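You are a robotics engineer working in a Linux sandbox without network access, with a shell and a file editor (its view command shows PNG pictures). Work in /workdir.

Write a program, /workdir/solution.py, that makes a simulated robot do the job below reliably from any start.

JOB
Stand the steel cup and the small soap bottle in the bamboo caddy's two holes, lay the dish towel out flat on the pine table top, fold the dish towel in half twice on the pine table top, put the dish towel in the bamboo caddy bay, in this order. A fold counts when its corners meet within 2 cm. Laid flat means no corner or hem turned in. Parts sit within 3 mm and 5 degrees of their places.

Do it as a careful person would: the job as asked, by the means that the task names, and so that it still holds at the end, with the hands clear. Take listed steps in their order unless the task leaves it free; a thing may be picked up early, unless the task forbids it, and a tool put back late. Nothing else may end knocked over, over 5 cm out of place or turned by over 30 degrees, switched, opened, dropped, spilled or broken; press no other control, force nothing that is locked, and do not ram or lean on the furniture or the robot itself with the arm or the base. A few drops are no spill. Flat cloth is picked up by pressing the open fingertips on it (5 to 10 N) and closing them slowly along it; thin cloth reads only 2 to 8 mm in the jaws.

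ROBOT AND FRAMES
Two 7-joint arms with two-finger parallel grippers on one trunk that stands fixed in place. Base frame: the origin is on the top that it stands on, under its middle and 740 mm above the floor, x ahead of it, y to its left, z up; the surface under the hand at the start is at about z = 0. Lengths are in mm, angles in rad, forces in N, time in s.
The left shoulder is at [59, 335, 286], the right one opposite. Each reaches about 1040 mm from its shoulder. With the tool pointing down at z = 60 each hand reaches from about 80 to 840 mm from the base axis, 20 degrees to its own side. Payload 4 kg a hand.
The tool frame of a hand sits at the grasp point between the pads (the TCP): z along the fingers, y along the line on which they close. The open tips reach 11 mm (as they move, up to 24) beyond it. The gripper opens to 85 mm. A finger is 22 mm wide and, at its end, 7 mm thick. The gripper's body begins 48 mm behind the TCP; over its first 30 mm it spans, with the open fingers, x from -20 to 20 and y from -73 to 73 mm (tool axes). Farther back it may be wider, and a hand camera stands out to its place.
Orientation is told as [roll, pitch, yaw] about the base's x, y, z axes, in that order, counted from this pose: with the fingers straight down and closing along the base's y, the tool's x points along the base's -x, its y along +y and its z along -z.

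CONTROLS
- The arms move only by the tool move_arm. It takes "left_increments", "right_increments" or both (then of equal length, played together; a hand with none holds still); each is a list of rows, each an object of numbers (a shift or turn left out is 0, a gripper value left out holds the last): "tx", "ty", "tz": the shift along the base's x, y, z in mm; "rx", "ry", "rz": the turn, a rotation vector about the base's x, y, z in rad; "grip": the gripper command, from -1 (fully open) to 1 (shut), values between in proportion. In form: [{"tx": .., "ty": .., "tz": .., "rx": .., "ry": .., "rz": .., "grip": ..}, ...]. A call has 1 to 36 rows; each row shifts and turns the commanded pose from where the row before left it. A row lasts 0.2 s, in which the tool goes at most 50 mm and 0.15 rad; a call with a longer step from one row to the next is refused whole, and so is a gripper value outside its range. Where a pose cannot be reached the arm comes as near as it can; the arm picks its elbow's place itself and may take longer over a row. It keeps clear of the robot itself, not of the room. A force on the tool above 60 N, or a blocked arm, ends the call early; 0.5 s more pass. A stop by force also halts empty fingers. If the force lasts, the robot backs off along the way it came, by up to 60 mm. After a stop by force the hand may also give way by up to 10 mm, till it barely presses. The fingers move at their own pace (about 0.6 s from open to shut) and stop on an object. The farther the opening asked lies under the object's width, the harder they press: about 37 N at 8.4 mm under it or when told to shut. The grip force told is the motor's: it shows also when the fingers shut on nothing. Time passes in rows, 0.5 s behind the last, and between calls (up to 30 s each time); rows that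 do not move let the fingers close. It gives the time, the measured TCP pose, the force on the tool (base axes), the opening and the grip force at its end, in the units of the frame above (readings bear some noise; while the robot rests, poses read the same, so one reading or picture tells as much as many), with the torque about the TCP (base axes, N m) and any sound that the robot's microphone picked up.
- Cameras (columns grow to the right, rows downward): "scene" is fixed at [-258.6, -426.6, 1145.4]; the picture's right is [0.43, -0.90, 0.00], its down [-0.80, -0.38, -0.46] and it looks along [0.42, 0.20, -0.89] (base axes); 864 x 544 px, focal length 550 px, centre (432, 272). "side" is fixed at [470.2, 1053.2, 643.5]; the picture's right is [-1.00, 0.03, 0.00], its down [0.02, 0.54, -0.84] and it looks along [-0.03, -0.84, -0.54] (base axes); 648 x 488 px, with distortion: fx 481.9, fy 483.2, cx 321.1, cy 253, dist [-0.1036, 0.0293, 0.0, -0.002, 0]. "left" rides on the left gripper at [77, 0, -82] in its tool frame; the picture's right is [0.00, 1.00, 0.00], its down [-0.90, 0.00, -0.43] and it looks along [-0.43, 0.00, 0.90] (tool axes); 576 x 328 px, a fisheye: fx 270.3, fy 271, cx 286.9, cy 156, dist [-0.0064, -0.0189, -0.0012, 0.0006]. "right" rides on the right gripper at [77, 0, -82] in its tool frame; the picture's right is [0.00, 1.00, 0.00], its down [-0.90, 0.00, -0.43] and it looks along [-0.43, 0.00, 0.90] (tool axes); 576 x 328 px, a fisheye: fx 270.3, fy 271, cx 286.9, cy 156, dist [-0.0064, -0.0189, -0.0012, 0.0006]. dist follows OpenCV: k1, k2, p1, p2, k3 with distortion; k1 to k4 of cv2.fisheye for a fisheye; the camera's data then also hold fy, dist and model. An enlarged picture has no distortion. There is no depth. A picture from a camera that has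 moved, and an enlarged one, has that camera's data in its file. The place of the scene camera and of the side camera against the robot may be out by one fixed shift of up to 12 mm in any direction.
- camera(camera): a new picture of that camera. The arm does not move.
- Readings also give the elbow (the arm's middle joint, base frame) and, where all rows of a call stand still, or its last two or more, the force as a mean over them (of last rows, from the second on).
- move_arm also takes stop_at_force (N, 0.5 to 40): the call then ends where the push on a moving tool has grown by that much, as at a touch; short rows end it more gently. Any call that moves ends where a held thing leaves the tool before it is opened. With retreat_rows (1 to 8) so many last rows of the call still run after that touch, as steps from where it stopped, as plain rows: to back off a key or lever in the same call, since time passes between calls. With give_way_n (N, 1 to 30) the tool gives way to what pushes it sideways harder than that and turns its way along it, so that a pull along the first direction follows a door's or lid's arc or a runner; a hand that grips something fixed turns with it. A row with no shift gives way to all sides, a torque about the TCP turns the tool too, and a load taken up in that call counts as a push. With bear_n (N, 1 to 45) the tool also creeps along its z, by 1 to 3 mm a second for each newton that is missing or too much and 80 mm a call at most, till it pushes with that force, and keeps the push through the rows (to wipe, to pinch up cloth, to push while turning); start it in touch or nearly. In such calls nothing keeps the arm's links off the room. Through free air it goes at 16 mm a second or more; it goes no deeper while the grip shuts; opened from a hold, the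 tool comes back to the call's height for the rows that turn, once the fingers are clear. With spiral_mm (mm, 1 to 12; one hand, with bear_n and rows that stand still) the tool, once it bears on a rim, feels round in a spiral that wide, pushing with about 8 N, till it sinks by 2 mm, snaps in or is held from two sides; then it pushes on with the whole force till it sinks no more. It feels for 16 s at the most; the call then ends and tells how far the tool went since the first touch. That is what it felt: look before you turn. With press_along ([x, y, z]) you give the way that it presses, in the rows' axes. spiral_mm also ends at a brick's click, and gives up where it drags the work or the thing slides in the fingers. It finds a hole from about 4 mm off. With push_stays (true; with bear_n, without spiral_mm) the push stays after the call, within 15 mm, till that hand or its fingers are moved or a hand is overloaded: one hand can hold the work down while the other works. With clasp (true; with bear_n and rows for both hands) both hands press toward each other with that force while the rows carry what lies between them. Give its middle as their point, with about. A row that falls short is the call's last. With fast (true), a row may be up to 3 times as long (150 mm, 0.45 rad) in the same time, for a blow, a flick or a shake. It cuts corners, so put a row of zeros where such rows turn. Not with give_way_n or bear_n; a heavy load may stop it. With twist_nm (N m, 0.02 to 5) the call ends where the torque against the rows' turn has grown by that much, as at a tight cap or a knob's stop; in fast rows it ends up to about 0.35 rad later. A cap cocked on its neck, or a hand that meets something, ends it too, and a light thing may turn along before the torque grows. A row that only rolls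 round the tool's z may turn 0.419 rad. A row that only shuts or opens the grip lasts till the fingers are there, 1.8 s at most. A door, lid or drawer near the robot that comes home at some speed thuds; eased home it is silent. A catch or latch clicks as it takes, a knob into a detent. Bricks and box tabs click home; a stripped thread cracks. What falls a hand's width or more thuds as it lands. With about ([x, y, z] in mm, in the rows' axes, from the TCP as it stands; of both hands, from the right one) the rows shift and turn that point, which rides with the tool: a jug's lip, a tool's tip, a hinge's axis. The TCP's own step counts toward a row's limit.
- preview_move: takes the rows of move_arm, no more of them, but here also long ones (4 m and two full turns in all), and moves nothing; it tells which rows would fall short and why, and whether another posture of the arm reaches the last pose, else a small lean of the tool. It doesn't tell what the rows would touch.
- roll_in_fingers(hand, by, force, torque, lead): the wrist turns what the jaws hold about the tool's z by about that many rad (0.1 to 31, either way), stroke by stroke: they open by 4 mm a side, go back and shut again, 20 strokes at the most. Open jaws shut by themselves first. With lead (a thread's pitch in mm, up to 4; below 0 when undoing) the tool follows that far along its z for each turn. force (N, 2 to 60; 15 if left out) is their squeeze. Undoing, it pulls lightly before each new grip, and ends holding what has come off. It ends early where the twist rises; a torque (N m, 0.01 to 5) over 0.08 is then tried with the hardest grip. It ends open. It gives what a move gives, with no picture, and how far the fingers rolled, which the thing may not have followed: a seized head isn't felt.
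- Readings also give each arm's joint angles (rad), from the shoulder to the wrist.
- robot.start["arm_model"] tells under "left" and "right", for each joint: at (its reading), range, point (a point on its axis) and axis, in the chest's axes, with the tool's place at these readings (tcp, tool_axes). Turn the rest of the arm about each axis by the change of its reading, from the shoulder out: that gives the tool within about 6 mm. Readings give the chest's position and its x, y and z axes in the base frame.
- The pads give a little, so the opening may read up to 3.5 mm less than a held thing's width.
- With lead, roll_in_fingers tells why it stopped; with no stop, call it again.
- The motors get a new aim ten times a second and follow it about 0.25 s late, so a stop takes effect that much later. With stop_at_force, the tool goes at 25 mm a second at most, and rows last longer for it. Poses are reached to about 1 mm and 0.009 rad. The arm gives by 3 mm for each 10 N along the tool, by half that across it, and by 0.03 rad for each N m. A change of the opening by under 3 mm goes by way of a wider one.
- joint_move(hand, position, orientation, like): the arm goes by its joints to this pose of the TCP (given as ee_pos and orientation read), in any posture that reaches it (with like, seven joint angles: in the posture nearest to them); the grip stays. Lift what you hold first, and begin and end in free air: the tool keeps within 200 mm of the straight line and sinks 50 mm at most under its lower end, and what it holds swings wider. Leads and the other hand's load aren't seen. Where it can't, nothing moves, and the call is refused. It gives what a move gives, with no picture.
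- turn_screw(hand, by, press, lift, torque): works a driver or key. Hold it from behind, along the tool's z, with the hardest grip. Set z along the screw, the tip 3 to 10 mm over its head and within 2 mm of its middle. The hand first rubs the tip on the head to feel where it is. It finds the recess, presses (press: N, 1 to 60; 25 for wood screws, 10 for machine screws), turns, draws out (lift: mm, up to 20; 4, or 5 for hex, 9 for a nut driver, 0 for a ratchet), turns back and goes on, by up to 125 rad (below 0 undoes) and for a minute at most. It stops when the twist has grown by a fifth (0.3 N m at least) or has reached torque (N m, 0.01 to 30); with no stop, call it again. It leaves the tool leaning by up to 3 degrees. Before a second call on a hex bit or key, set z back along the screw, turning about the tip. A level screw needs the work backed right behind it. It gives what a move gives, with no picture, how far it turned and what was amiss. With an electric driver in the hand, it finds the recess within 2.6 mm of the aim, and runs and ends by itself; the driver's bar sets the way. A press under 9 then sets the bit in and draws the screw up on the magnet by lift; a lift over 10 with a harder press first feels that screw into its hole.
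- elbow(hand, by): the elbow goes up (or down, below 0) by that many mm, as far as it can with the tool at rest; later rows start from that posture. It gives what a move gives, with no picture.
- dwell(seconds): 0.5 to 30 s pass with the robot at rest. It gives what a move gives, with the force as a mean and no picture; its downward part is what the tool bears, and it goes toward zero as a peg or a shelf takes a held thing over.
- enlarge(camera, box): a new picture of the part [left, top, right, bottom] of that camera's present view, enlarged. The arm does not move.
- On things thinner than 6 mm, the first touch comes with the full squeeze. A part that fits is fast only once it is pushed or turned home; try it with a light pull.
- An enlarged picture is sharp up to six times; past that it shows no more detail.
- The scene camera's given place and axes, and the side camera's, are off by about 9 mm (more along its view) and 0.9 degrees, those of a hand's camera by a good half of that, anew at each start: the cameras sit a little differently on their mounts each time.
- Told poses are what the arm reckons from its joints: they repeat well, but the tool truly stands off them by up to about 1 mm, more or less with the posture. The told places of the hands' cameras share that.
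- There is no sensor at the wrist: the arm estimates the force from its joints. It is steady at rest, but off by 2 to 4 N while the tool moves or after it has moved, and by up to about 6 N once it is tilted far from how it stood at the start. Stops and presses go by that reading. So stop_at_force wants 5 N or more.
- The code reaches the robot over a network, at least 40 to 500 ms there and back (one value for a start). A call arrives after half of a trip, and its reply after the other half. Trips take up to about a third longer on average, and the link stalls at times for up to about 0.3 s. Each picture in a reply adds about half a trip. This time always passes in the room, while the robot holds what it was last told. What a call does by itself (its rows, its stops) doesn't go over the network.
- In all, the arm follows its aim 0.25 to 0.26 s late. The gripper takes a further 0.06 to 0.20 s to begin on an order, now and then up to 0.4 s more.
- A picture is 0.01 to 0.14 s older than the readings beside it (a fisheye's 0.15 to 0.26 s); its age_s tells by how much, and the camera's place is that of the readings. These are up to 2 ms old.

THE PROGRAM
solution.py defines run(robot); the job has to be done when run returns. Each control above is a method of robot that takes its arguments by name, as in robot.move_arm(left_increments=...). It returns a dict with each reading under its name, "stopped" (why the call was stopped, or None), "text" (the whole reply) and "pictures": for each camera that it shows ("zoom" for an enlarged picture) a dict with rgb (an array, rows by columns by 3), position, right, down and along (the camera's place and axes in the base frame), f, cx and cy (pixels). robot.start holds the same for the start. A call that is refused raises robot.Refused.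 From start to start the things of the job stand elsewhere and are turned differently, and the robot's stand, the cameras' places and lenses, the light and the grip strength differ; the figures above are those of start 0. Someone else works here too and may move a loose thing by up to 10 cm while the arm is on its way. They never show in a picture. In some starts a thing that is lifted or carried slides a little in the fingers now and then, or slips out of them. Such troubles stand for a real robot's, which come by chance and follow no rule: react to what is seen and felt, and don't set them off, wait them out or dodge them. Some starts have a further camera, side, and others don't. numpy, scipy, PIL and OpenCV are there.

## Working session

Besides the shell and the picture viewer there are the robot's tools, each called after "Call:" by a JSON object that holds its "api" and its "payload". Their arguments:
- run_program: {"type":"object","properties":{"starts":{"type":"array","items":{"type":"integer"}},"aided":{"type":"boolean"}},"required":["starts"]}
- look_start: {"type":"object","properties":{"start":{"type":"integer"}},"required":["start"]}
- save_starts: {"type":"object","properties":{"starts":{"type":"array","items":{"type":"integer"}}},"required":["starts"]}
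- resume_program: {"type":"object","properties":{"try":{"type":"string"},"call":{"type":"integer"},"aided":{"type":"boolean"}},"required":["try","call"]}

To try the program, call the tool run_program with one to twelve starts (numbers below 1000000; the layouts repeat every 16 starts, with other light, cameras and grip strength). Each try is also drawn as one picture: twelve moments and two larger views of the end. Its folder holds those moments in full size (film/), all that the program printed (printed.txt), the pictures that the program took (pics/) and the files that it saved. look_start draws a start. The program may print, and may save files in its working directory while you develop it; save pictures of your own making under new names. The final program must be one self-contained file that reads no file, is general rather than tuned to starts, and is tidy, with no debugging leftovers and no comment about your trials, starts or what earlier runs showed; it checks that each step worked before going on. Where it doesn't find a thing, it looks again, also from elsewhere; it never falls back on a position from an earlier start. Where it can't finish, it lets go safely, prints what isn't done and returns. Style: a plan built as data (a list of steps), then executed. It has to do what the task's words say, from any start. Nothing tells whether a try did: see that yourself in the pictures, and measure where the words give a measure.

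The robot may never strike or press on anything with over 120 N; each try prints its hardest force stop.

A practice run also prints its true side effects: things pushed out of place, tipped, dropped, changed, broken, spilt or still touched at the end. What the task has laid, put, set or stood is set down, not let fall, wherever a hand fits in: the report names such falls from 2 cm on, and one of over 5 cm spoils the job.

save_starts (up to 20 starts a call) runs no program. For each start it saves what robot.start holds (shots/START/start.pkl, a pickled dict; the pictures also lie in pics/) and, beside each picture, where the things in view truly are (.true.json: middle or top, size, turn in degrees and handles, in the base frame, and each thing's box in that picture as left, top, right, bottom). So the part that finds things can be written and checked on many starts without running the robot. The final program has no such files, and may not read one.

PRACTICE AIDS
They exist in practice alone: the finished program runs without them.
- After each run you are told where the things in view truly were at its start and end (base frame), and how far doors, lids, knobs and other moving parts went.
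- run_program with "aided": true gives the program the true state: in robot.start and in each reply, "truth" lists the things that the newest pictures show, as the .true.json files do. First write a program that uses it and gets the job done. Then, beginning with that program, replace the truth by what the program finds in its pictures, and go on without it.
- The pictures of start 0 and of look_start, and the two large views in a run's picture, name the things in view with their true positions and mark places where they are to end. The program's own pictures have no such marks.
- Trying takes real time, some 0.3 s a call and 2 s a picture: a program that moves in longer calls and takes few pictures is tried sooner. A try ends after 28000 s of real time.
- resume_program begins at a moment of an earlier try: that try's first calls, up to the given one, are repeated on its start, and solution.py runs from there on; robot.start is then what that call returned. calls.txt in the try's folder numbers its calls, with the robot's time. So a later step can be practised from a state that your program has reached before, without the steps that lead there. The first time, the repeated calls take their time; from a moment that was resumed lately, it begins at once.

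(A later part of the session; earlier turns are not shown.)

```bash
cd /workdir; cat dev/p7_towel.py
```

```text
# ---------------------------------------------------------------- holding cloth

CORNER_INSET, RISE, LAYER = 14.0, 70.0, 2.0
SWEEP_GAP, SWEEP_LENGTH = 48.0, 62.0


def tips_at(xy, z, R, gap=0.0):
    """The pose that has the fingertips over a point, with their lowest edge at the height z."""
    tilt = 8 * abs(R[2, 0]) + (gap / 2 + 5) * abs(R[2, 1])
    return Pose(at(xy, z + tilt) - tip_reach(gap) * R[:, 2], R, gap)


def levelled(R):
    """The upright frame nearest to this one."""
    axis = np.cross(R[:, 2], -UP)
    return turn(unit(axis) * np.arccos(np.clip(-R[2, 2], -1, 1))) @ R


def with_rise(poses):
    return [*poses, poses[-1].shifted(RISE * UP, FULL_GAP)]


def sweeping(xy, z, R, way, lean):
    """Poses in which the hinder one of the open fingers strokes a hem that was turned back out again."""
    return [tips_at(xy, z, R, SWEEP_GAP), tips_at(xy + SWEEP_LENGTH * way, z, tipped(R, way, lean), SWEEP_GAP)]


@dataclass(frozen=True)
class Bite:
    """How far inside an edge the inner finger comes down, and how wide the fingers stand.

    The outer finger stands lower by `step`; the hand follows it by the share `follow` of its closing.
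    """
    depth: float
    gap: float
    step: float = 0.0
    follow: float = 0.0


HEM_BITE, MIDDLE_BITE = Bite(42, 48), Bite(20, 40)


@dataclass
class Pinch:
    """A hold across an edge or a line of the cloth."""
    hand: str
    edge: np.ndarray
    inward: np.ndarray
    heading: float
    lean: float
    bite: Bite

    def middle(self, gap=0.0):
        bite = self.bite
        return self.edge + (bite.depth - bite.gap / 2 + bite.follow * (bite.gap - gap) / 2) * self.inward

    def closing(self, gap, z=0.0):
        R = tipped(grip_frame(self.heading, self.lean), self.inward, self.bite.step / (max(gap, 14) + 7))
        return tips_at(self.middle(gap), z, R, gap)

    def approach(self):
        down = self.closing(self.bite.gap)
        return [down.shifted(-95 * down.R[:, 2], FULL_GAP), down.shifted(18 * UP, down.gap), down]

    def turned(self, inward):
        """The upright frame in which the held cloth runs from the fingers in this direction."""
        return grip_frame(self.heading + wrap(bearing(inward) - bearing(self.inward)))


def pinches(hand, edge, inward, bite=HEM_BITE):
    """The ways of pinching an edge at a point, the squarest first."""
    for skew, lean in ((0, 0), (0, 0.25), (0, -0.25), (0, 0.5), (0, -0.5), (0.35, 0.3), (-0.35, 0.3),
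                       (0.35, -0.3), (-0.35, -0.3), (0.35, 0.55), (-0.35, 0.55)):
        angle = bearing(inward) + skew
        for heading in sorted(wrap(angle + np.array([-0.5, 0.5]) * np.pi), key=lambda h: abs(h - 0.3 * SIDES[hand])):
            yield Pinch(hand, edge, toward(angle), heading, lean, bite)


class ClothHands:
    """Looks at the towel, pinches it and lets it go."""

    def __init__(self, site):
        self.site, self.body, self.eyes = site, site.body, site.eyes
        self.spot, self.cloth = None, None

    @property
    def home(self):
        """The middle of the near hem of the towel where it is laid out."""
        beside_caddy = self.site.caddy.place(CADDY_HALF * [[1, 1], [1, -1], [-1, 1], [-1, -1]])[:, 1].max()
        return np.array([min(self.body.room.back - TOWEL_WIDTH - 80, 320.0), max(beside_caddy + TOWEL_LENGTH / 2 + 75, 0.0)])

    def park(self, hand, farther=0.0):
        """Takes a hand out of the way, to its own side."""
        body, here, middle = self.body, self.body.pose(hand), self.home[1] + SIDES[hand] * farther
        if SIDES[hand] * (here.p[1] - middle) > 290 and here.p[2] > 150:
            return
        headings = sorted(HEADINGS, key=lambda h: abs(wrap(h - bearing(here.R[:, 0]))))
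        if not body.go_to_any(hand, (Pose(np.array([x, middle + SIDES[hand] * y, 180.0]),
                                          tipped(grip_frame(heading), AHEAD, 0.2), FULL_GAP)
                                     for heading, y, x in product(headings, (310, 360), (460, 400, 520)))):
            raise Trouble(f"the {hand} hand finds no place to wait")

    def rough_spots(self):
        """Places at which to look for the towel, the likeliest first."""
        room = self.body.room
        if self.spot is not None:
            yield self.spot
        cloth = Cloth([View(self.body.robot.camera(camera="scene")["pictures"]["scene"])], room)
        if cloth.area > 1500:
            yield cloth.middle()
        for behind, beside in product((280, 480), (950, 650, 350)):
            yield np.array([room.back - behind, room.right + beside])

    def survey(self, height=410.0):
        """Looks at the towel from above, from more places if it does not show whole."""
        for spot in self.rough_spots():
            hand, views = "left" if spot[1] > self.home[1] - 170 else "right", []
            self.park(other_hand(hand))
            for _ in range(4):
                views.append(self.eyes.look(hand, spot, height))
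                cloth = Cloth(views, self.body.room)
                hidden = cloth.cut_off() if cloth.area > 3000 else []
                if len(hidden) < 4:
                    break
                spot = hidden[np.argmax(np.linalg.norm(hidden - spot, axis=1))]
                spot = spot + 90 * unit(cloth.middle() - spot)
            if cloth.area > 3000:
                self.spot, self.cloth = cloth.middle(), cloth
                return cloth
        raise Trouble("the towel is not in sight")

    def holds(self, hand):
        return 0.6 < self.body.gap(hand) < 25

    def check_holds(self, hands):
        if not all(self.holds(hand) for hand in hands):
            raise Trouble("the towel is not in the fingers")

    def tips(self, hand):
        here = self.body.pose(hand)
        return here.p + tip_reach(self.body.gap(hand)) * here.R[:, 2]

    def plan(self, hand, ways):
        """Of the ways (pinch, poses after it, ...), the first with room for the arm; None if there is none."""
        plan = self.body.choose(hand, ((way[0].approach(), with_rise(way[1]), way) for way in ways), enough=12)
        return plan and plan[2]

    def touch(self, hand, down):
        """Lowers the fingertips onto the table or the cloth."""
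        self.body.move({hand: [down.shifted(18 * UP, down.gap)]}, stride=30)
        if not self.body.move({hand: [down.shifted(-8 * UP)]}, stride=5, stop_at_force=6):
            raise Trouble("the fingertips met no table")

    def set_on(self, pinch, later, *_, stripes=False):
        """Sets the open fingers on the place of a pinch after a close look at it; gives how far off it lay."""
        body, hand = self.body, pinch.hand
        body.reach(hand, pinch.approach(), with_rise(later))
        shift = self.cloth.shift_to(Cloth([self.eyes.picture(hand)], body.room), pinch.edge, stripes=stripes)
        note("take", hand, pinch.edge.round(), round(pinch.heading, 1), pinch.lean, shift)
        if shift is None:
            raise Trouble("the towel has moved")
        pinch.edge = pinch.edge + shift
        self.touch(hand, pinch.approach()[-1])
        return shift

    def close(self, *held):
        """Closes the fingers slowly while they bear on the cloth, and lifts them a little."""
        rows = {}
        for pinch in held:
            poses = [pinch.closing(gap) for gap in np.linspace(pinch.bite.gap, 0, 10)]
            rows[pinch.hand] = [{"tx": 0.0}] + [{**row_between(a, b), "tz": 0.0} for a, b in zip(poses, poses[1:])]
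        self.body.play(rows, bear_n=V.get('press', 7), press_along=[0, 0, -1])
        self.body.play({hand: [{"tz": 6.0}, {"tz": 6.0}, {"tx": 0.0}] for hand in rows})
        note("gap", [self.body.gap(hand) for hand in rows])
        self.check_holds(rows)

    def release(self, hands, curled=(), way=None, z=LAYER):
        """Opens the fingers and rises; the hands in `curled` first stroke the held edge out along `way`, at the height z."""
        body, places = self.body, {hand: self.tips(hand)[:2] for hand in hands}
        body.play({hand: [{"grip": grip_for(gap)} for gap in np.linspace(0, SWEEP_GAP, 5)[1:]] for hand in hands})
        if curled:
            body.move_somehow([{hand: [with_rise(sweeping(places[hand], z, body.pose(hand).R, way, lean))
                                       for lean in (0.45, 0.3, 0.15, 0.0)] for hand in curled}], 2, stride=8)
        self.rise(hands)

    def rise(self, hands):
        body = self.body
        body.move({hand: [body.pose(hand).shifted(35 * UP), body.pose(hand).shifted(RISE * UP, FULL_GAP)]
                   for hand in hands}, stride=25)

    def let_go(self):
        """Sets down whatever the hands still hold, and lifts them clear."""
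        body = self.body
        holding = [hand for hand in HANDS if self.holds(hand)]
        if any(self.tips(hand)[2] > 30 for hand in holding):
            def lowered(hand, ahead):
                xy, R = self.tips(hand)[:2], body.pose(hand).R
                if ahead:
                    xy = self.home + [ahead, xy[1] - self.home[1] if len(holding) > 1 else SIDES[hand] * 150]
                return [[tips_at(xy, 8, frame)] for frame in (levelled(R), R)]

            body.move_somehow(({hand: lowered(hand, ahead) for hand in holding} for ahead in (80, 170, 0)), stride=25)
        for hand in sorted(HANDS, key=lambda hand: -body.pose(hand).p[2]):
            here = body.pose(hand)
            if body.gap(hand) < FULL_GAP - 5 or here.p[2] < 80:
                top = here.at_height(max(here.p[2], 110))
                body.move_somehow([{hand: [[Pose(here.p, here.R, gap)] * 3 + [top, Pose(top.p, top.R, FULL_GAP)]
                                           for gap in (max(body.gap(hand), 45), 15)]}])

    def anchor(self, hand, places, away):
        """Holds the towel down with the shut fingertips at one of these places, the arm leaning off."""
        body = self.body
        downs = (tips_at(place, 0, tipped(grip_frame(heading), -away, lean))
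                 for place, lean, heading in product(places, (0.3, 0.15, 0.0), HEADINGS))
        plan = body.choose(hand, (([down.shifted(90 * UP, 0.0), down], ()) for down in downs), 12)
        if plan is None:
            raise Trouble(f"the {hand} hand cannot hold the towel down")
        body.reach(hand, *plan)
        self.touch(hand, plan[0][1])
        body.play({hand: [{"tz": -1.0}]})

    def stroke(self, start, end):
        """Strokes over the cloth with one finger, its pad ahead and leaning back, while the other hand holds the towel."""
        body, way = self.body, unit(end - start)
        hand = "left" if start[1] > self.cloth.middle()[1] else "right"
        kind, anchored = V['opener'][self.body.random.integers(len(V['opener']))]
        gap = SWEEP_GAP if kind == 'wedge' else 0.0

        def plans():
            for lean, side in product((0.6, 0.45, 0.3, 0.1) if gap else (0.0, 0.2), (0.0, 0.3, -0.3)):
                for heading in sorted(wrap(bearing(way) + np.array([-0.5, 0.5]) * np.pi), key=abs):
                    down = tips_at(start + gap / 2 * np.cos(lean) * way, 0, tipped(grip_frame(heading, side), way, lean), gap)
                    yield [down.shifted(90 * UP, gap), down, down.shifted(at(end - start, 0))], (), lean

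        self.park(other_hand(hand))
        if anchored:
            self.park(hand)
            self.anchor(other_hand(hand), [start - far * way for far in (330, 280)], -way)
        plan = body.choose(hand, plans(), 8)
        if plan is None:
            raise Trouble("the corner is out of reach")
        note("stroke", hand, kind, anchored, plan[2])
        body.reach(hand, *plan[:2])
        self.touch(hand, plan[0][1])
        here = body.pose(hand).shifted(V['brush'] * UP)
        body.move({hand: [here, here.shifted(at(end - start, 0))]}, stride=7)
        self.rise(HANDS if anchored else [hand])


# ---------------------------------------------------------------- spreading the towel

HANG_HEIGHT = TOWEL_WIDTH + 15


def hem_point(cloth, corner):
    """The point of the long hem at which a corner is held: as near to it as the cloth is wide enough."""
    first = CORNER_INSET + 1.5 * np.clip(corner.blunt - 5, 0, 12)
    for inset in np.arange(first, 50, 6):
        line = corner.p + inset * corner.long + np.arange(-30, 75, 1.5)[:, None] * corner.short
        covered = np.flatnonzero(cloth.grid.read(cloth.cover, line) > 0.5)
        if len(covered) * 1.5 > HEM_BITE.depth + 5:
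            return line[covered[0]]
    return corner.p + 30 * corner.long


def turns_over(hand, corner):
    """Whether the towel is turned over when this hand lays it out by this corner."""
    return SIDES[hand] * (across(corner.long) @ corner.short) < 0


def faults(sides):
    """The corners of an open towel that do not lie flat."""
    found = []
    for side, end in product(range(2), repeat=2):
        corner, across_it, along_it = sides[side][end], sides[1 - side][end], sides[side][1 - end]
        narrow = dist(corner.p, across_it.p) < TOWEL_WIDTH - 12 and corner.score < across_it.score + 0.15
        short = dist(corner.p, along_it.p) < TOWEL_LENGTH - 14
        if narrow or short or corner.blunt > 7 or corner.score < 0.4:
            found.append(corner)
    return found


class Spreader:
    """Lays the towel out flat."""

    def __init__(self, hands):
        self.hands, self.body = hands, hands.body

    def spread(self):
        hands, laid, strokes = self.hands, False, 0
        for _ in range(V['rounds']):
            cloth = hands.survey()
            share, sides = cloth.area / (TOWEL_LENGTH * TOWEL_WIDTH), cloth.sides()
            wrong = faults(sides)
            watch("spread", cloth, sides, wrong)
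            if laid and share > 0.95 and not wrong:
                return
            try:
                if laid and share > 0.8 and strokes:
                    strokes -= 1
                    for corner in wrong:
                        inward = unit(corner.long + 2 * corner.short)
                        hands.stroke(corner.p + 62 * inward + 6 * corner.long, corner.p - 30 * inward + 6 * corner.long)
                    continue
                if share > 0.8:
                    hems = sides[::-1] if laid else sides
                else:
                    hems = [ends for _, ends in sorted(cloth.hems() if share > 0.32 else [], key=self.liking)[:-4:-1]]
                laid = False
                for ends in hems:
                    if self.lay(ends):
                        laid, strokes = True, 1 + any(turns_over(*pair) for pair in zip(HANDS, ends))
                        break
                else:
                    self.pull(cloth)
            except Trouble as trouble:
                note("TROUBLE", trouble)
                hands.let_go()
        raise Trouble("the towel does not lie flat")

    def liking(self, hem):
        """The merit of a hem for laying the towel out; some chance in it keeps a vain try from being repeated."""
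        merit, ends = hem
        return merit - 0.4 * sum(turns_over(*pair) for pair in zip(HANDS, ends)) + 0.5 * self.body.random.random()

    def pull(self, cloth):
        """Draws a tip at the side of a heap across the table, which opens the heap."""
        hands, middle, home, outline = self.hands, cloth.middle(), self.hands.home, cloth.outline()
        side = "right" if middle[1] > home[1] + 60 else "left"
        way = unit(home + [160, 380 if side == "left" else -200] - middle)
        goal = middle + min(V['pull'], (middle[1] - home[1] + 200) / abs(way[1]) if side == "right" else np.inf) * way
        length = unit(np.subtract(*max(combinations(outline[::12], 2), key=lambda ends: dist(*ends))))
        aside = unit(2 * np.copysign(1, across(length) @ way) * across(length) + way)
        tips = sorted(cloth.tips(), key=lambda tip: -tip.p @ aside - 60 * tip.score)
        holds = [(hem_point(cloth, tip), tip.short) for tip in tips if (tip.p - middle) @ aside > 15]
        holds.insert(min(len(holds), 1), (outline[np.argmax(outline @ aside)], -aside))
        holds.append((outline[np.argmax(outline @ way)], -way))

        def plans(hand, hold):
            for pinch in pinches(hand, *hold):
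                frame = pinch.turned(pinch.inward - way)
                yield pinch, [pinch.closing(0, 40), tips_at((pinch.middle() + goal) / 2, V['pullz'], frame),
                              tips_at(goal - 40 * way, 40, frame), tips_at(goal, 8, frame)]

        for hold, hand in product(holds, (side, other_hand(side))):
            hands.park(other_hand(hand), 170 * (side == "right"))
            plan = hands.plan(hand, plans(hand, hold))
            if plan:
                break
        else:
            raise Trouble("no side of the towel is in reach")
        note("pull", hand, goal.round())
        hands.set_on(*plan)
        hands.close(plan[0])
        self.body.move({hand: plan[1]}, stride=25)
        hands.release([hand])
        hands.spot = goal - 200 * way

    def laying(self, hand, heading, half, leans):
        """Poses that hang the towel before the wall, draw it toward the robot onto the table and sweep its hem out."""
        end, y = self.hands.home + [HEM_BITE.depth, SIDES[hand] * half]
        far, (high, low, last) = min(end + TOWEL_WIDTH + 60, self.body.room.back - 32), leans
        marks = ((far - 30, HANG_HEIGHT + 10, high), (far, HANG_HEIGHT - 20, high), (end + 50, 25, low + 0.2), (end, 8, low))
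        poses = [tips_at((x, y), z, tipped(grip_frame(heading), AHEAD, angle)) for x, z, angle in marks]
        return poses + sweeping(np.array([end, y]), LAYER, poses[-1].R, -AHEAD, last)

    def lifting(self, hand, heading, half, over):
        """The pose in which the hanging towel leaves the table over this place."""
        return tips_at(over + [0, SIDES[hand] * half], HANG_HEIGHT, tipped(grip_frame(heading), AHEAD, 0.9))

    def plan_lay(self, hand, corner, half, over):
        """A pinch at a corner, the poses after it and the heading at which to hold the hem; None if out of reach."""
        def plans():
            for pinch in pinches(hand, hem_point(self.hands.cloth, corner), corner.short):
                heading = -SIDES[hand] * np.pi / 2 * np.sign(toward(pinch.heading) @ corner.long)
                for leans in ((1.05, 0.0, 0.0), (1.05, -0.15, 0.2)):
                    yield pinch, [pinch.closing(0, 50), self.lifting(hand, heading, half, over),
                                  *self.laying(hand, heading, 191, leans)], heading

        return self.hands.plan(hand, plans())

    def lay(self, ends):
        """Lifts the towel by two tips, draws the hem between them taut and lays it down; False if they are out of reach."""
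        hands, body, cloth = self.hands, self.body, self.hands.cloth
        if ends[0].p[1] - ends[1].p[1] < 150:
            return False
        hands.park("left")
        half = min(dist(*(hem_point(cloth, corner) for corner in ends)) / 2 - 15, 170)
        at_wall = np.array([body.room.back - 70, hands.home[1]])
        trailing = np.minimum(2 * cloth.middle() - (ends[0].p + ends[1].p) / 2, [at_wall[0], np.inf])
        for share in (0.9, 0.6, 0.3, 0.0):
            over = at_wall + share * (trailing - at_wall)
            plans = {hand: self.plan_lay(hand, corner, half, over) for hand, corner in zip(HANDS, ends)}
            if all(plans.values()):
                break
        else:
            return False
        curled = [hand for hand, corner in zip(HANDS, ends) if turns_over(hand, corner)]
        note("lay", curled, share)
        hands.set_on(*plans["left"])
        plans["right"] = self.plan_lay("right", ends[1], half, over) or plans["right"]
        hands.set_on(*plans["right"])
        hands.close(*(plan[0] for plan in plans.values()))

        def ways(hand, half, first, before=()):
            for low, last, high in product((0.0, -0.15, -0.3), (0.0, 0.2), (1.05, 0.85, 1.2)):
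                yield with_rise([*before, *self.laying(hand, plans[hand][2], half, (high, low, last))[first:]])

        body.move_somehow(({hand: ways(hand, half, 0, plans[hand][1][:lifts]) for hand in HANDS} for lifts in (2, 1)),
                          -6, stride=30)
        body.move({hand: [body.pose(hand).shifted([0, SIDES[hand] * (196 - half), 0])] for hand in HANDS},
                  stride=4, stop_at_force=5.5)
        half = (hands.tips("left")[1] - hands.tips("right")[1]) / 2
        note("taut", round(2 * half))
        hands.check_holds(HANDS)
        body.move_somehow([{hand: ways(hand, half - 3, 1) for hand in HANDS}], -3, stride=20)
        hands.release(HANDS, curled, -AHEAD, V['sweep'])
        hands.spot = hands.home + [TOWEL_WIDTH / 2, 0]
        return True


# ---------------------------------------------------------------- folding and stowing the towel

def folding(pinch, goal, z, end_lean):
    """Poses that carry a pinched edge over the towel to the place `goal`."""
    way, half = unit(goal - pinch.edge), dist(goal, pinch.edge) / 2
    end, top = goal - pinch.bite.depth * way, 0.88 * (half - pinch.bite.depth)
    marks = ((pinch.middle() + 8 * way, 22, 0), (goal - half * way, top, 0.5), (end - 25 * way, z + 22, 1), (end, z, 1))
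    return [tips_at(xy, height, tipped(pinch.turned(way), way, share * end_lean)) for xy, height, share in marks]


class Folder:
    """Folds the towel and puts it into the caddy."""

    def __init__(self, hands):
        self.hands, self.body = hands, hands.body

    def fold_once(self):
        """Lifts the towel by its middle line, so that it hangs doubled, and lays it down with its hems toward the robot."""
        hands, body = self.hands, self.body
        near, far = hands.cloth.sides()
        ends = [(a.p + b.p) / 2 for a, b in zip(near, far)]
        along, hanging = unit(ends[1] - ends[0]), TOWEL_WIDTH / 2 - MIDDLE_BITE.depth
        half = dist(*ends) / 2 - V['inset1']

        def carried(pinch, half):
            frame, (x, y) = pinch.turned(AHEAD), hands.home + [50, SIDES[pinch.hand] * half]
            marks = ((0, hanging + 30), (8, hanging), (0.6 * hanging, 0.55 * hanging), (hanging + 10, 22), (hanging + 30, 7))
            return [tips_at((x + ahead, y), z, frame) for ahead, z in marks]

        def plans(hand, end):
            for pinch in pinches(hand, end + SIDES[hand] * V['inset1'] * along, across(along), MIDDLE_BITE):
                yield pinch, [pinch.closing(0, 30), pinch.closing(0, 0.8 * hanging), *carried(pinch, half)]

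        hands.park("left")
        found = {hand: hands.plan(hand, plans(hand, end)) for hand, end in zip(HANDS, ends)}
        if not all(found.values()):
            raise Trouble("the towel's ends are out of reach")
        for plan in found.values():
            hands.set_on(*plan, stripes=True)
        held = [pinch for pinch, _ in found.values()]
        hands.close(*held)
        half = dist(*(pinch.middle() for pinch in held)) / 2
        paths = {p.hand: [p.closing(0, 30), p.closing(0, 0.8 * hanging), *carried(p, half)] for p in held}
        body.move({hand: path[:3] for hand, path in paths.items()}, stride=18, swing=0.08, rest=3)
        watch("hang1", None, None, None)
        body.move({hand: path[3:] for hand, path in paths.items()}, stride=15, rest=1)
        hands.check_holds(HANDS)
        hands.release(HANDS)
        hands.spot = hands.home + [130, 0]
        cloth = hands.survey()
        watch("fold1", cloth, cloth.sides(), [])

    def fold_again(self):
        """Folds the left end onto the right one."""
        hands, body, cloth, bite = self.hands, self.body, self.hands.cloth, Bite(*V['bite2'])
        middle, _, width, along = cloth.box()
        edge, goal = (cloth.edge_at(middle + (V['inset2'] - width / 2) * across(along), way) for way in (-along, along))
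        z = 4 * LAYER

        def plans():
            for pinch, lean in product(pinches("right", edge, along, bite), V['lean2']):
                path = folding(pinch, goal, z + 6, lean)
                yield pinch, [*path, *sweeping(goal - bite.depth * along, z, path[-1].R, along, lean)], lean

        hands.park("left")
        plan = hands.plan("right", plans())
        if plan is None:
            raise Trouble("the towel's end is out of reach")
        pinch, _, lean = plan
        before = truth_end(goal)
        goal = goal + hands.set_on(*plan)
        hands.close(pinch)
        path = folding(pinch, goal, z + 6, lean)
        body.move({"right": path[:2]}, stride=16)
        watch("top2", None, None, None)
        body.move({"right": blend(path[1], path[2], 2)[:1]}, stride=16, rest=2)
        shift = cloth.shift_to(Cloth([hands.eyes.picture("right")], body.room), goal, 90, 30)
        true = truth_end(goal) - before
        note("slid", shift, true.round(), "lean", lean, body.gap("right"))
        goal = plan_goal = cloth.edge_at(middle + (V['inset2'] - width / 2) * across(along), along) + true
        body.move({"right": folding(pinch, goal, z + 6, lean)[2:]}, stride=14, rest=1)
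        hands.check_holds(["right"])
        watch("land2", None, None, None)
        if V['rel2'] == 'sweep':
            hands.release(["right"], ["right"], along, z + 1)
        else:
            body.play({"right": [{"grip": grip_for(gap)} for gap in (12, 25, 40, 50)]})
            body.move({"right": [body.pose("right").shifted(at(30 * along, 25)), body.pose("right").shifted(at(35 * along, 70), FULL_GAP)]}, stride=20)
        hands.spot = middle + TOWEL_LENGTH / 4 * along
        cloth = hands.survey(330)
        watch("fold2", cloth, cloth.sides(), [])

    def stow(self):
        """Lifts the folded towel by its spine and lays it into the bay, open end first."""
        hands, body, site = self.hands, self.body, self.hands.site
        cloth, bite = hands.cloth, Bite(*V['bite3'])
        middle, length, _, inward = cloth.box()
        spine, hanging = cloth.edge_at(middle, -inward), TOWEL_LENGTH / 2 - bite.depth
        hands.park("left")
        way = toward(site.caddy.yaw) * np.sign(np.cos(site.caddy.yaw))
        tail = site.caddy.place(BAY_MIDDLE) - TOWEL_LENGTH / 4 * way

        def plans():
            for pinch, lean, low in product(pinches("right", spine, inward, bite), (0.0, 0.3, -0.3), (0.0, -0.2)):
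                frame = pinch.turned(-way)
                yield pinch, [pinch.closing(0, 25), tips_at(pinch.middle() + 0.5 * hanging * inward, 0.65 * hanging, pinch.turned(inward)),
                              tips_at(pinch.middle() + 0.9 * hanging * inward, hanging + 70, tipped(pinch.turned(inward), AHEAD, lean)),
                              tips_at(tail + 30 * way, hanging + 70, tipped(frame, way, lean)),
                              tips_at(tail + 4 * way, hanging + 16, tipped(frame, way, lean)),
                              tips_at(tail + 0.55 * hanging * way, 0.62 * hanging, tipped(frame, way, low)),
                              tips_at(tail + hanging * way, CADDY_FLOOR + V['stowz'], frame)]

        body.target = "caddy"
        plan = hands.plan("right", plans())
        if plan is None:
            raise Trouble("the folded towel is out of reach")
        hands.set_on(*plan)
        hands.close(plan[0])
        watch("grip3", None, None, None)
        body.move({"right": plan[1][:4]}, stride=22, rest=3)
        watch("hang3", None, None, None)
        hands.check_holds(["right"])
        body.move({"right": plan[1][4:]}, stride=14, rest=1)
        watch("land3", None, None, None)
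        hands.release(["right"])
        body.target = None
        hands.spot = site.caddy.place(BAY_MIDDLE)
        cloth = hands.survey(330)
        watch("stow", cloth, cloth.sides(), [])
```

```bash
cd /workdir; cat dev/p4_cloth.py dev/p5_eyes.py
```

```text
# ---------------------------------------------------------------- seeing the towel

TOWEL_LENGTH, TOWEL_WIDTH = 411.0, 291.0
STRIPE_INSETS, STRIPE_HALF, STRIPE_PITCH = (21.0, 34.0), 7.0, 59.0


@dataclass
class Corner:
    """A corner of the towel; `long` and `short` run along its hems, and `blunt` of its point is missing."""
    p: np.ndarray
    long: np.ndarray
    short: np.ndarray
    score: float = 0.0
    blunt: float = 0.0
    sharp: float = 0.0


class Cloth:
    """The towel as seen from above: maps of where it is, and of its white stripes."""

    def __init__(self, views, room, z=2.0):
        self.grid = grid = Grid((60, room.right), (room.back + 12, room.right + 1260), 1.5)
        cover, white, core, weight = np.zeros((4,) + grid.xy.shape[:2], np.float32)
        for view in views:
            yellow, strength, _ = tints(view.rgb)
            free = view.read(cv2.erode(view.free(), np.ones((5, 5)), borderValue=0), grid.level(z))
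            free = (free > 0.99) * np.maximum(-unit(grid.level(z) - view.position)[..., 2], 0) ** 4
            free = (free / np.maximum(view.position[2], 50) ** 2).astype(np.float32)
            pale = ramp(strength, 0.75, 0.45)
            yellow = yellow + 0.15 * ramp(blur(view.rgb[..., 1], 0.8), 215, 240)
            cover += free * view.read(ramp(yellow - 0.02 - 0.16 * ramp(strength, 0.3, 1.1), -0.04, 0.08), grid.level(z))
            white += free * view.read(pale, grid.level(z))
            core += free * view.read(ramp(yellow, 0.25, 0.35) * (1 - pale), grid.level(z))
            weight += free
        self.seen = (weight > 0).astype(np.float32)
        cover, white, core = (layer / np.maximum(weight, 1e-12) for layer in (cover, white, core))
        core = ndimage.binary_opening(core > 0.5, np.ones((3, 3)))
        near = cv2.distanceTransform((~core).astype(np.uint8), cv2.DIST_L2, 3) * grid.step < 18
        labels, count = ndimage.label(ndimage.binary_opening((cover > 0.5) & near, np.ones((3, 3))))
        sizes = np.bincount(labels[core], minlength=count + 1)[1:]
        self.mask = ndimage.binary_fill_holes(labels == 1 + np.argmax(sizes)) if count else labels > 0
        self.area = self.mask.sum() * grid.step ** 2
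        self.cover = np.where(ndimage.binary_erosion(self.mask, iterations=2), 1,
                              cover * ndimage.binary_dilation(self.mask, iterations=2)).astype(np.float32)
        self.white = white * self.cover

    def middle(self):
        return self.grid.xy[self.mask].mean(axis=0)

    def outline(self):
        contour = max(cv2.findContours(self.mask.astype(np.uint8), cv2.RETR_EXTERNAL, cv2.CHAIN_APPROX_NONE)[0], key=len)
        return self.grid.place(contour[:, 0, ::-1])

    def cut_off(self):
        """The points of the outline beyond which nothing was seen."""
        outline = self.outline()
        inside = outline[:, 0] < self.grid.xy[-1, 0, 0] - 20
        return outline[inside & (self.grid.read(cv2.erode(self.seen, np.ones((7, 7))), outline) < 0.5)]

    def around(self, place, radius):
        return self.mask & (np.linalg.norm(self.grid.xy - place, axis=-1) < radius)

    def grain(self, region):
        """The direction in which the stripes mostly run in a region."""
        inside = region & ndimage.binary_erosion(self.mask, iterations=3)
        along_x, along_y = (slope[inside] for slope in np.gradient(blur(self.white, 1.5)))
        return across(toward(np.angle(((along_x + 1j * along_y) ** 2).sum()) / 2))

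    def tips(self):
        """The pointed places of the outline, each taken for a corner."""
        outline, tips = self.outline(), []
        crowd = self.grid.read(cv2.filter2D(self.cover, -1, disc(24, self.grid.step)), outline)
        pointed = (crowd < 0.42) & (crowd <= ndimage.minimum_filter1d(crowd, 25, mode="wrap"))
        for tip, share in sorted(zip(outline[pointed], crowd[pointed]), key=lambda pair: pair[1]):
            if all(dist(tip, other.p) > 25 for other in tips):
                near = self.around(tip, 50)
                inward, long = self.grid.xy[near].mean(axis=0) - tip, self.grain(near)
                long, short = (np.copysign(1, way @ inward) * way for way in (long, across(long)))
                corner = self.squared(tip, long, short)
                tips.append(corner if dist(corner.p, tip) < 25 else Corner(tip, long, short))
                tips[-1].sharp = float(0.42 - share)
        return tips

    def hems(self):
        """Pairs of tips, the left one first, each with a merit that tells how like the ends of a long hem they look."""
        found = []
        for pair in combinations(sorted(self.tips(), key=lambda tip: -tip.p[1]), 2):
            span = pair[1].p - pair[0].p
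            excess, ends = np.linalg.norm(span) - TOWEL_LENGTH - 10, []
            merit = -max(excess / 17, -excess / 150)
            for tip, long in zip(pair, (unit(span), -unit(span))):
                agrees = max(tip.long @ long, 0) ** 2
                merit += agrees * (1 + 3 * tip.score) + 3 * tip.sharp
                short = np.copysign(1, across(long) @ (tip.long + tip.short)) * across(long)
                ends.append(tip if agrees > 0.75 else Corner(tip.p, long, short))
            if np.linalg.norm(span) > 220:
                found.append((merit, ends))
        return found

    def sides(self):
        """The four outermost tips, as two pairs that share a long side, the nearer pair and the left tips first."""
        outline, long = self.outline(), self.grain(self.mask)
        long = long * np.sign(-long[1])
        return [[self.squared(outline[np.argmin(outline @ (along + short))], along, short) for along in (long, -long)]
                for short in (across(long), -across(long))]

    def squared(self, tip, long, short):
        """The corner in which the two edges beside a tip meet, scored by the stripes next to it."""
        outline, lines = self.outline(), []
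        off = outline - tip
        for along, aside in ((long, short), (short, long)):
            points = outline[(off @ along > 24) & (off @ along < 85) & (np.abs(off @ aside) < 0.5 * (off @ along) + 8)]
            if len(points) >= 10:
                line = cv2.fitLine(points.astype(np.float32), cv2.DIST_HUBER, 0, 0.01, 0.01)[:, 0].astype(float)
                lines.append((line[2:], line[:2] * np.sign(line[:2] @ along)))
        if len(lines) < 2 or abs(lines[0][1] @ lines[1][1]) > 0.6:
            return Corner(tip, long, short)
        (a, long), (b, short) = lines
        p = a + long * ((b - a) @ across(short)) / (long @ across(short))
        blunt = ((outline - p) @ unit(long + short))[np.linalg.norm(outline - p, axis=1) < 60].min(initial=60)
        score = max(self.striped(p, long, short, inset + shift, 112)
                    for inset in STRIPE_INSETS for shift in (-3, -1.5, 0, 1.5, 3))
        return Corner(p, long, short, score, float(blunt))

    def striped(self, p, long, short, inset, depth):
        """How well the stripes beside a corner match those of a hem that lies flat, from 0 to 1."""
        u, v = np.arange(14, 42, 3.0), np.arange(1, depth, 1.0)
        white = self.grid.read(self.white, p + u[:, None, None] * long + v[:, None] * short).mean(axis=0)
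        wanted = np.abs((v - inset + STRIPE_PITCH / 2) % STRIPE_PITCH - STRIPE_PITCH / 2) < STRIPE_HALF
        return float(np.minimum(white, wanted).sum() / np.maximum(white, wanted).sum())

    def edge_at(self, place, outward):
        """Where the outline crosses the line through a place, farthest in this direction."""
        outline = self.outline()
        off = outline - place
        return place + outward * (off @ outward)[np.abs(off @ across(outward)) < 10].max(initial=0.0)

    def shift_to(self, later, place, radius=45.0, most=14.0, stripes=False):
        """How the outline near a place, and the stripes if asked, have shifted in a later look; None if not found again."""
        if later.area < 300:
            return None
        shifts, misses = Grid((-most, -most), (most + 1, most + 1), 1.0).xy.reshape(-1, 2), []
        for then, now in ((self.mask, later.mask), (self.white > 0.5, later.white > 0.5))[:1 + stripes]:
            points = self.grid.xy[then ^ ndimage.binary_erosion(then)]
            points = points[np.linalg.norm(points - place, axis=1) < radius]
            points = points[later.grid.read(cv2.erode(later.seen, np.ones((9, 9))), points) > 0.5]
            away = ndimage.distance_transform_edt(now == ndimage.binary_erosion(now), later.grid.step)
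            misses += [later.grid.read(np.minimum(away, 8).astype(np.float32), point + shifts) for point in points]
        if len(misses) < 12:
            return np.zeros(2)
        misses = np.mean(misses, axis=0) + 0.5 * np.linalg.norm(shifts, axis=1) / most
        return shifts[np.argmin(misses)] if misses.min() < 4.5 else None

    def box(self):
        """The middle, the length and the width of the smallest rectangle round the towel, and the direction of its length."""
        middle, size, angle = cv2.minAreaRect(self.outline().astype(np.float32))
        along = toward(np.radians(angle + 90 * (size[1] > size[0])))
        return np.array(middle), max(size), min(size), along * np.copysign(1, -along[1])
# ---------------------------------------------------------------- looking

HEADINGS = (0.0, 0.5, -0.5, 1.0, -1.0, 1.5, -1.5, 2.0, -2.0)


class Eyes:
    """Takes pictures with the hands' cameras."""

    def __init__(self, body):
        self.body = body
        self.offsets = {hand: [] for hand in HANDS}
        height, width = body.robot.start["pictures"]["left"]["rgb"].shape[:2]
        self.box = [(width - height) // 2, 0, (width + height) // 2, height]

    def picture(self, hand):
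        body, offsets = self.body, self.offsets[hand]
        view = View(body.robot.enlarge(camera=hand, box=self.box)["pictures"]["zoom"], gap=body.gap(hand))
        if len(offsets) < 3 and view.gap > FULL_GAP - 2:
            offset = mount_offset(view)
            if offset is not None:
                offsets.append(offset)
        view.mount(self.offset(hand))
        return view

    def first_views(self):
        """The hands' wide pictures from the start."""
        for hand in HANDS:
            self.picture(hand)
        return [View(self.body.robot.start["pictures"][hand], self.offset(hand), self.body.gap(hand)) for hand in HANDS]

    def offset(self, hand):
        return np.median(self.offsets[hand], axis=0) if self.offsets[hand] else np.zeros(6)

    def look_round(self, hand, spot, height):
        """A picture from above, taken from the side that leaves the arm most at ease."""
        shoulder = self.body.chains[hand].points[1, :2]
        headings = sorted(np.arange(-np.pi, np.pi, np.pi / 8),
                          key=lambda h: abs(dist(spot - (0.3 * height + 170) * toward(h), shoulder) - 430))
        return self.look(hand, spot, height, headings[:8])

    def look(self, hand, spot, height, headings=HEADINGS):
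        """A picture from above, with the spot in the middle of what the fingers leave free."""
        def poses():
            for tilt, z in ((0.0, height), (-0.25, height), (0.25, height), (0.0, 0.8 * height)):
                for heading in headings:
                    R = grip_frame(heading, CAMERA_TILT + tilt)
                    camera = at(spot - z * np.tan(0.29 + tilt) * toward(heading), z)
                    yield Pose(camera - R @ CAMERA_PLACE, R, FULL_GAP)

        if not self.body.go_to_any(hand, poses()):
            raise Trouble(f"the {hand} hand cannot look at {np.round(spot)}")
        return self.picture(hand)


SEARCH_SPOTS = ((-330, 230), (-600, 130), (-120, 170), (-480, 330), (-330, 520), (-680, 260), (-330, 90))


class Site:
    """What is known of the room, the caddy and the vessels; SEARCH_SPOTS count from the room's corner."""

    def __init__(self, body, eyes):
        self.body, self.eyes = body, eyes
        self.caddy, self.empty, self.views = None, [CUP, BOTTLE], []
        self.places, self.lost_near = {}, {}

    def survey(self):
        """Finds the walls, then the caddy and the vessels."""
        body = self.body
        if not self.views:
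            self.views = [(view, 4) for view in self.eyes.first_views()]
        self.views.append((View(body.robot.camera(camera="scene")["pictures"]["scene"]), 0.4))
        walls = find_walls(self.views)
        if None in walls:
            raise Trouble("the walls behind the table do not show")
        body.room = Room(walls[0] - 12, walls[1] + 15)
        for hand, chain in body.chains.items():
            body.room.put(hand + " pillar", chain.points[1], chain.points[1, 2] + 55, rounding=50)
        views = self.search(lambda: self.caddy and len(self.places) == 2)
        walls = find_walls(self.views + [(view, 8) for view in views])
        body.room.back, body.room.right = walls[0] - 8, walls[1] + 8
        self.inspect_caddy()

    def search(self, found, near=()):
        """Looks from place after place for the caddy and for the vessels that are missing, till `found()`."""
        room, views = self.body.room, []
        for spot in [*near, *(np.add(spot, (room.back, room.right)) for spot in SEARCH_SPOTS)]:
            try:
                views.append(self.eyes.look_round("right", spot, 360))
            except Trouble:
                continue
            for vessel in self.empty:
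                place = None if vessel in self.places else find_vessel(views[-1], vessel, room)
                if place is not None:
                    self.note_vessel(vessel, place)
            if not self.caddy:
                self.note_caddy(find_caddy(views))
            if found():
                return views
        missing = [vessel.name for vessel in self.empty if vessel not in self.places] + ["caddy"] * (not self.caddy)
        raise Trouble("not found: " + ", ".join(missing))

    def note_vessel(self, vessel, place, foot=0.0):
        if place is None:
            self.lost_near[vessel] = self.places.pop(vessel)
        else:
            self.places[vessel] = place
            self.body.room.put(vessel.name, place, foot + vessel.height, rounding=vessel.radius)

    def note_caddy(self, caddy):
        if caddy:
            self.caddy = caddy
            self.body.room.put("caddy", caddy.middle, CADDY_TOP, CADDY_HALF, toward(caddy.yaw))
            for vessel in {CUP, BOTTLE} - set(self.empty):
                self.note_vessel(vessel, caddy.place(vessel.hole), CADDY_FLOOR)

    def locate(self, vessel):
        if vessel not in self.places:
            self.search(lambda: vessel in self.places, [self.lost_near[vessel]])
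            self.inspect_caddy()
        return self.places[vessel]

    def confirm_in_hole(self, vessel):
        """Looks whether a vessel stands in its hole."""
        self.empty.remove(vessel)
        self.note_caddy(self.caddy)
        try:
            view, hole = self.inspect_caddy(), self.caddy.place(vessel.hole)
            seen = fit_vessel(view, vessel, hole, 9, CADDY_FLOOR)
            note("confirm", vessel.name, seen is not None and seen - hole)
            if seen is None or dist(seen, hole) > 6:
                raise Trouble(f"the {vessel.name} is not in its hole")
        except Trouble:
            self.empty.append(vessel)
            self.note_vessel(vessel, None)
            raise

    def inspect_caddy(self):
        """Takes the caddy's exact place afresh; gives the picture that shows it."""
        for local, height in (((-110, 0), 280), ((-40, 0), 380), ((-100, 0), 330), ((40, 0), 400)):
            view = self.eyes.look_round("right", self.caddy.place(local), height)
            caddy = fit_caddy(view, self.caddy, self.empty)
            if not caddy:
                self.note_caddy(find_caddy([view], None if len(self.empty) == 2 else self.caddy.yaw))
                caddy = fit_caddy(view, self.caddy, self.empty)
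            if caddy:
                self.note_caddy(caddy)
                return view
        raise Trouble("the caddy's edges do not show")
```

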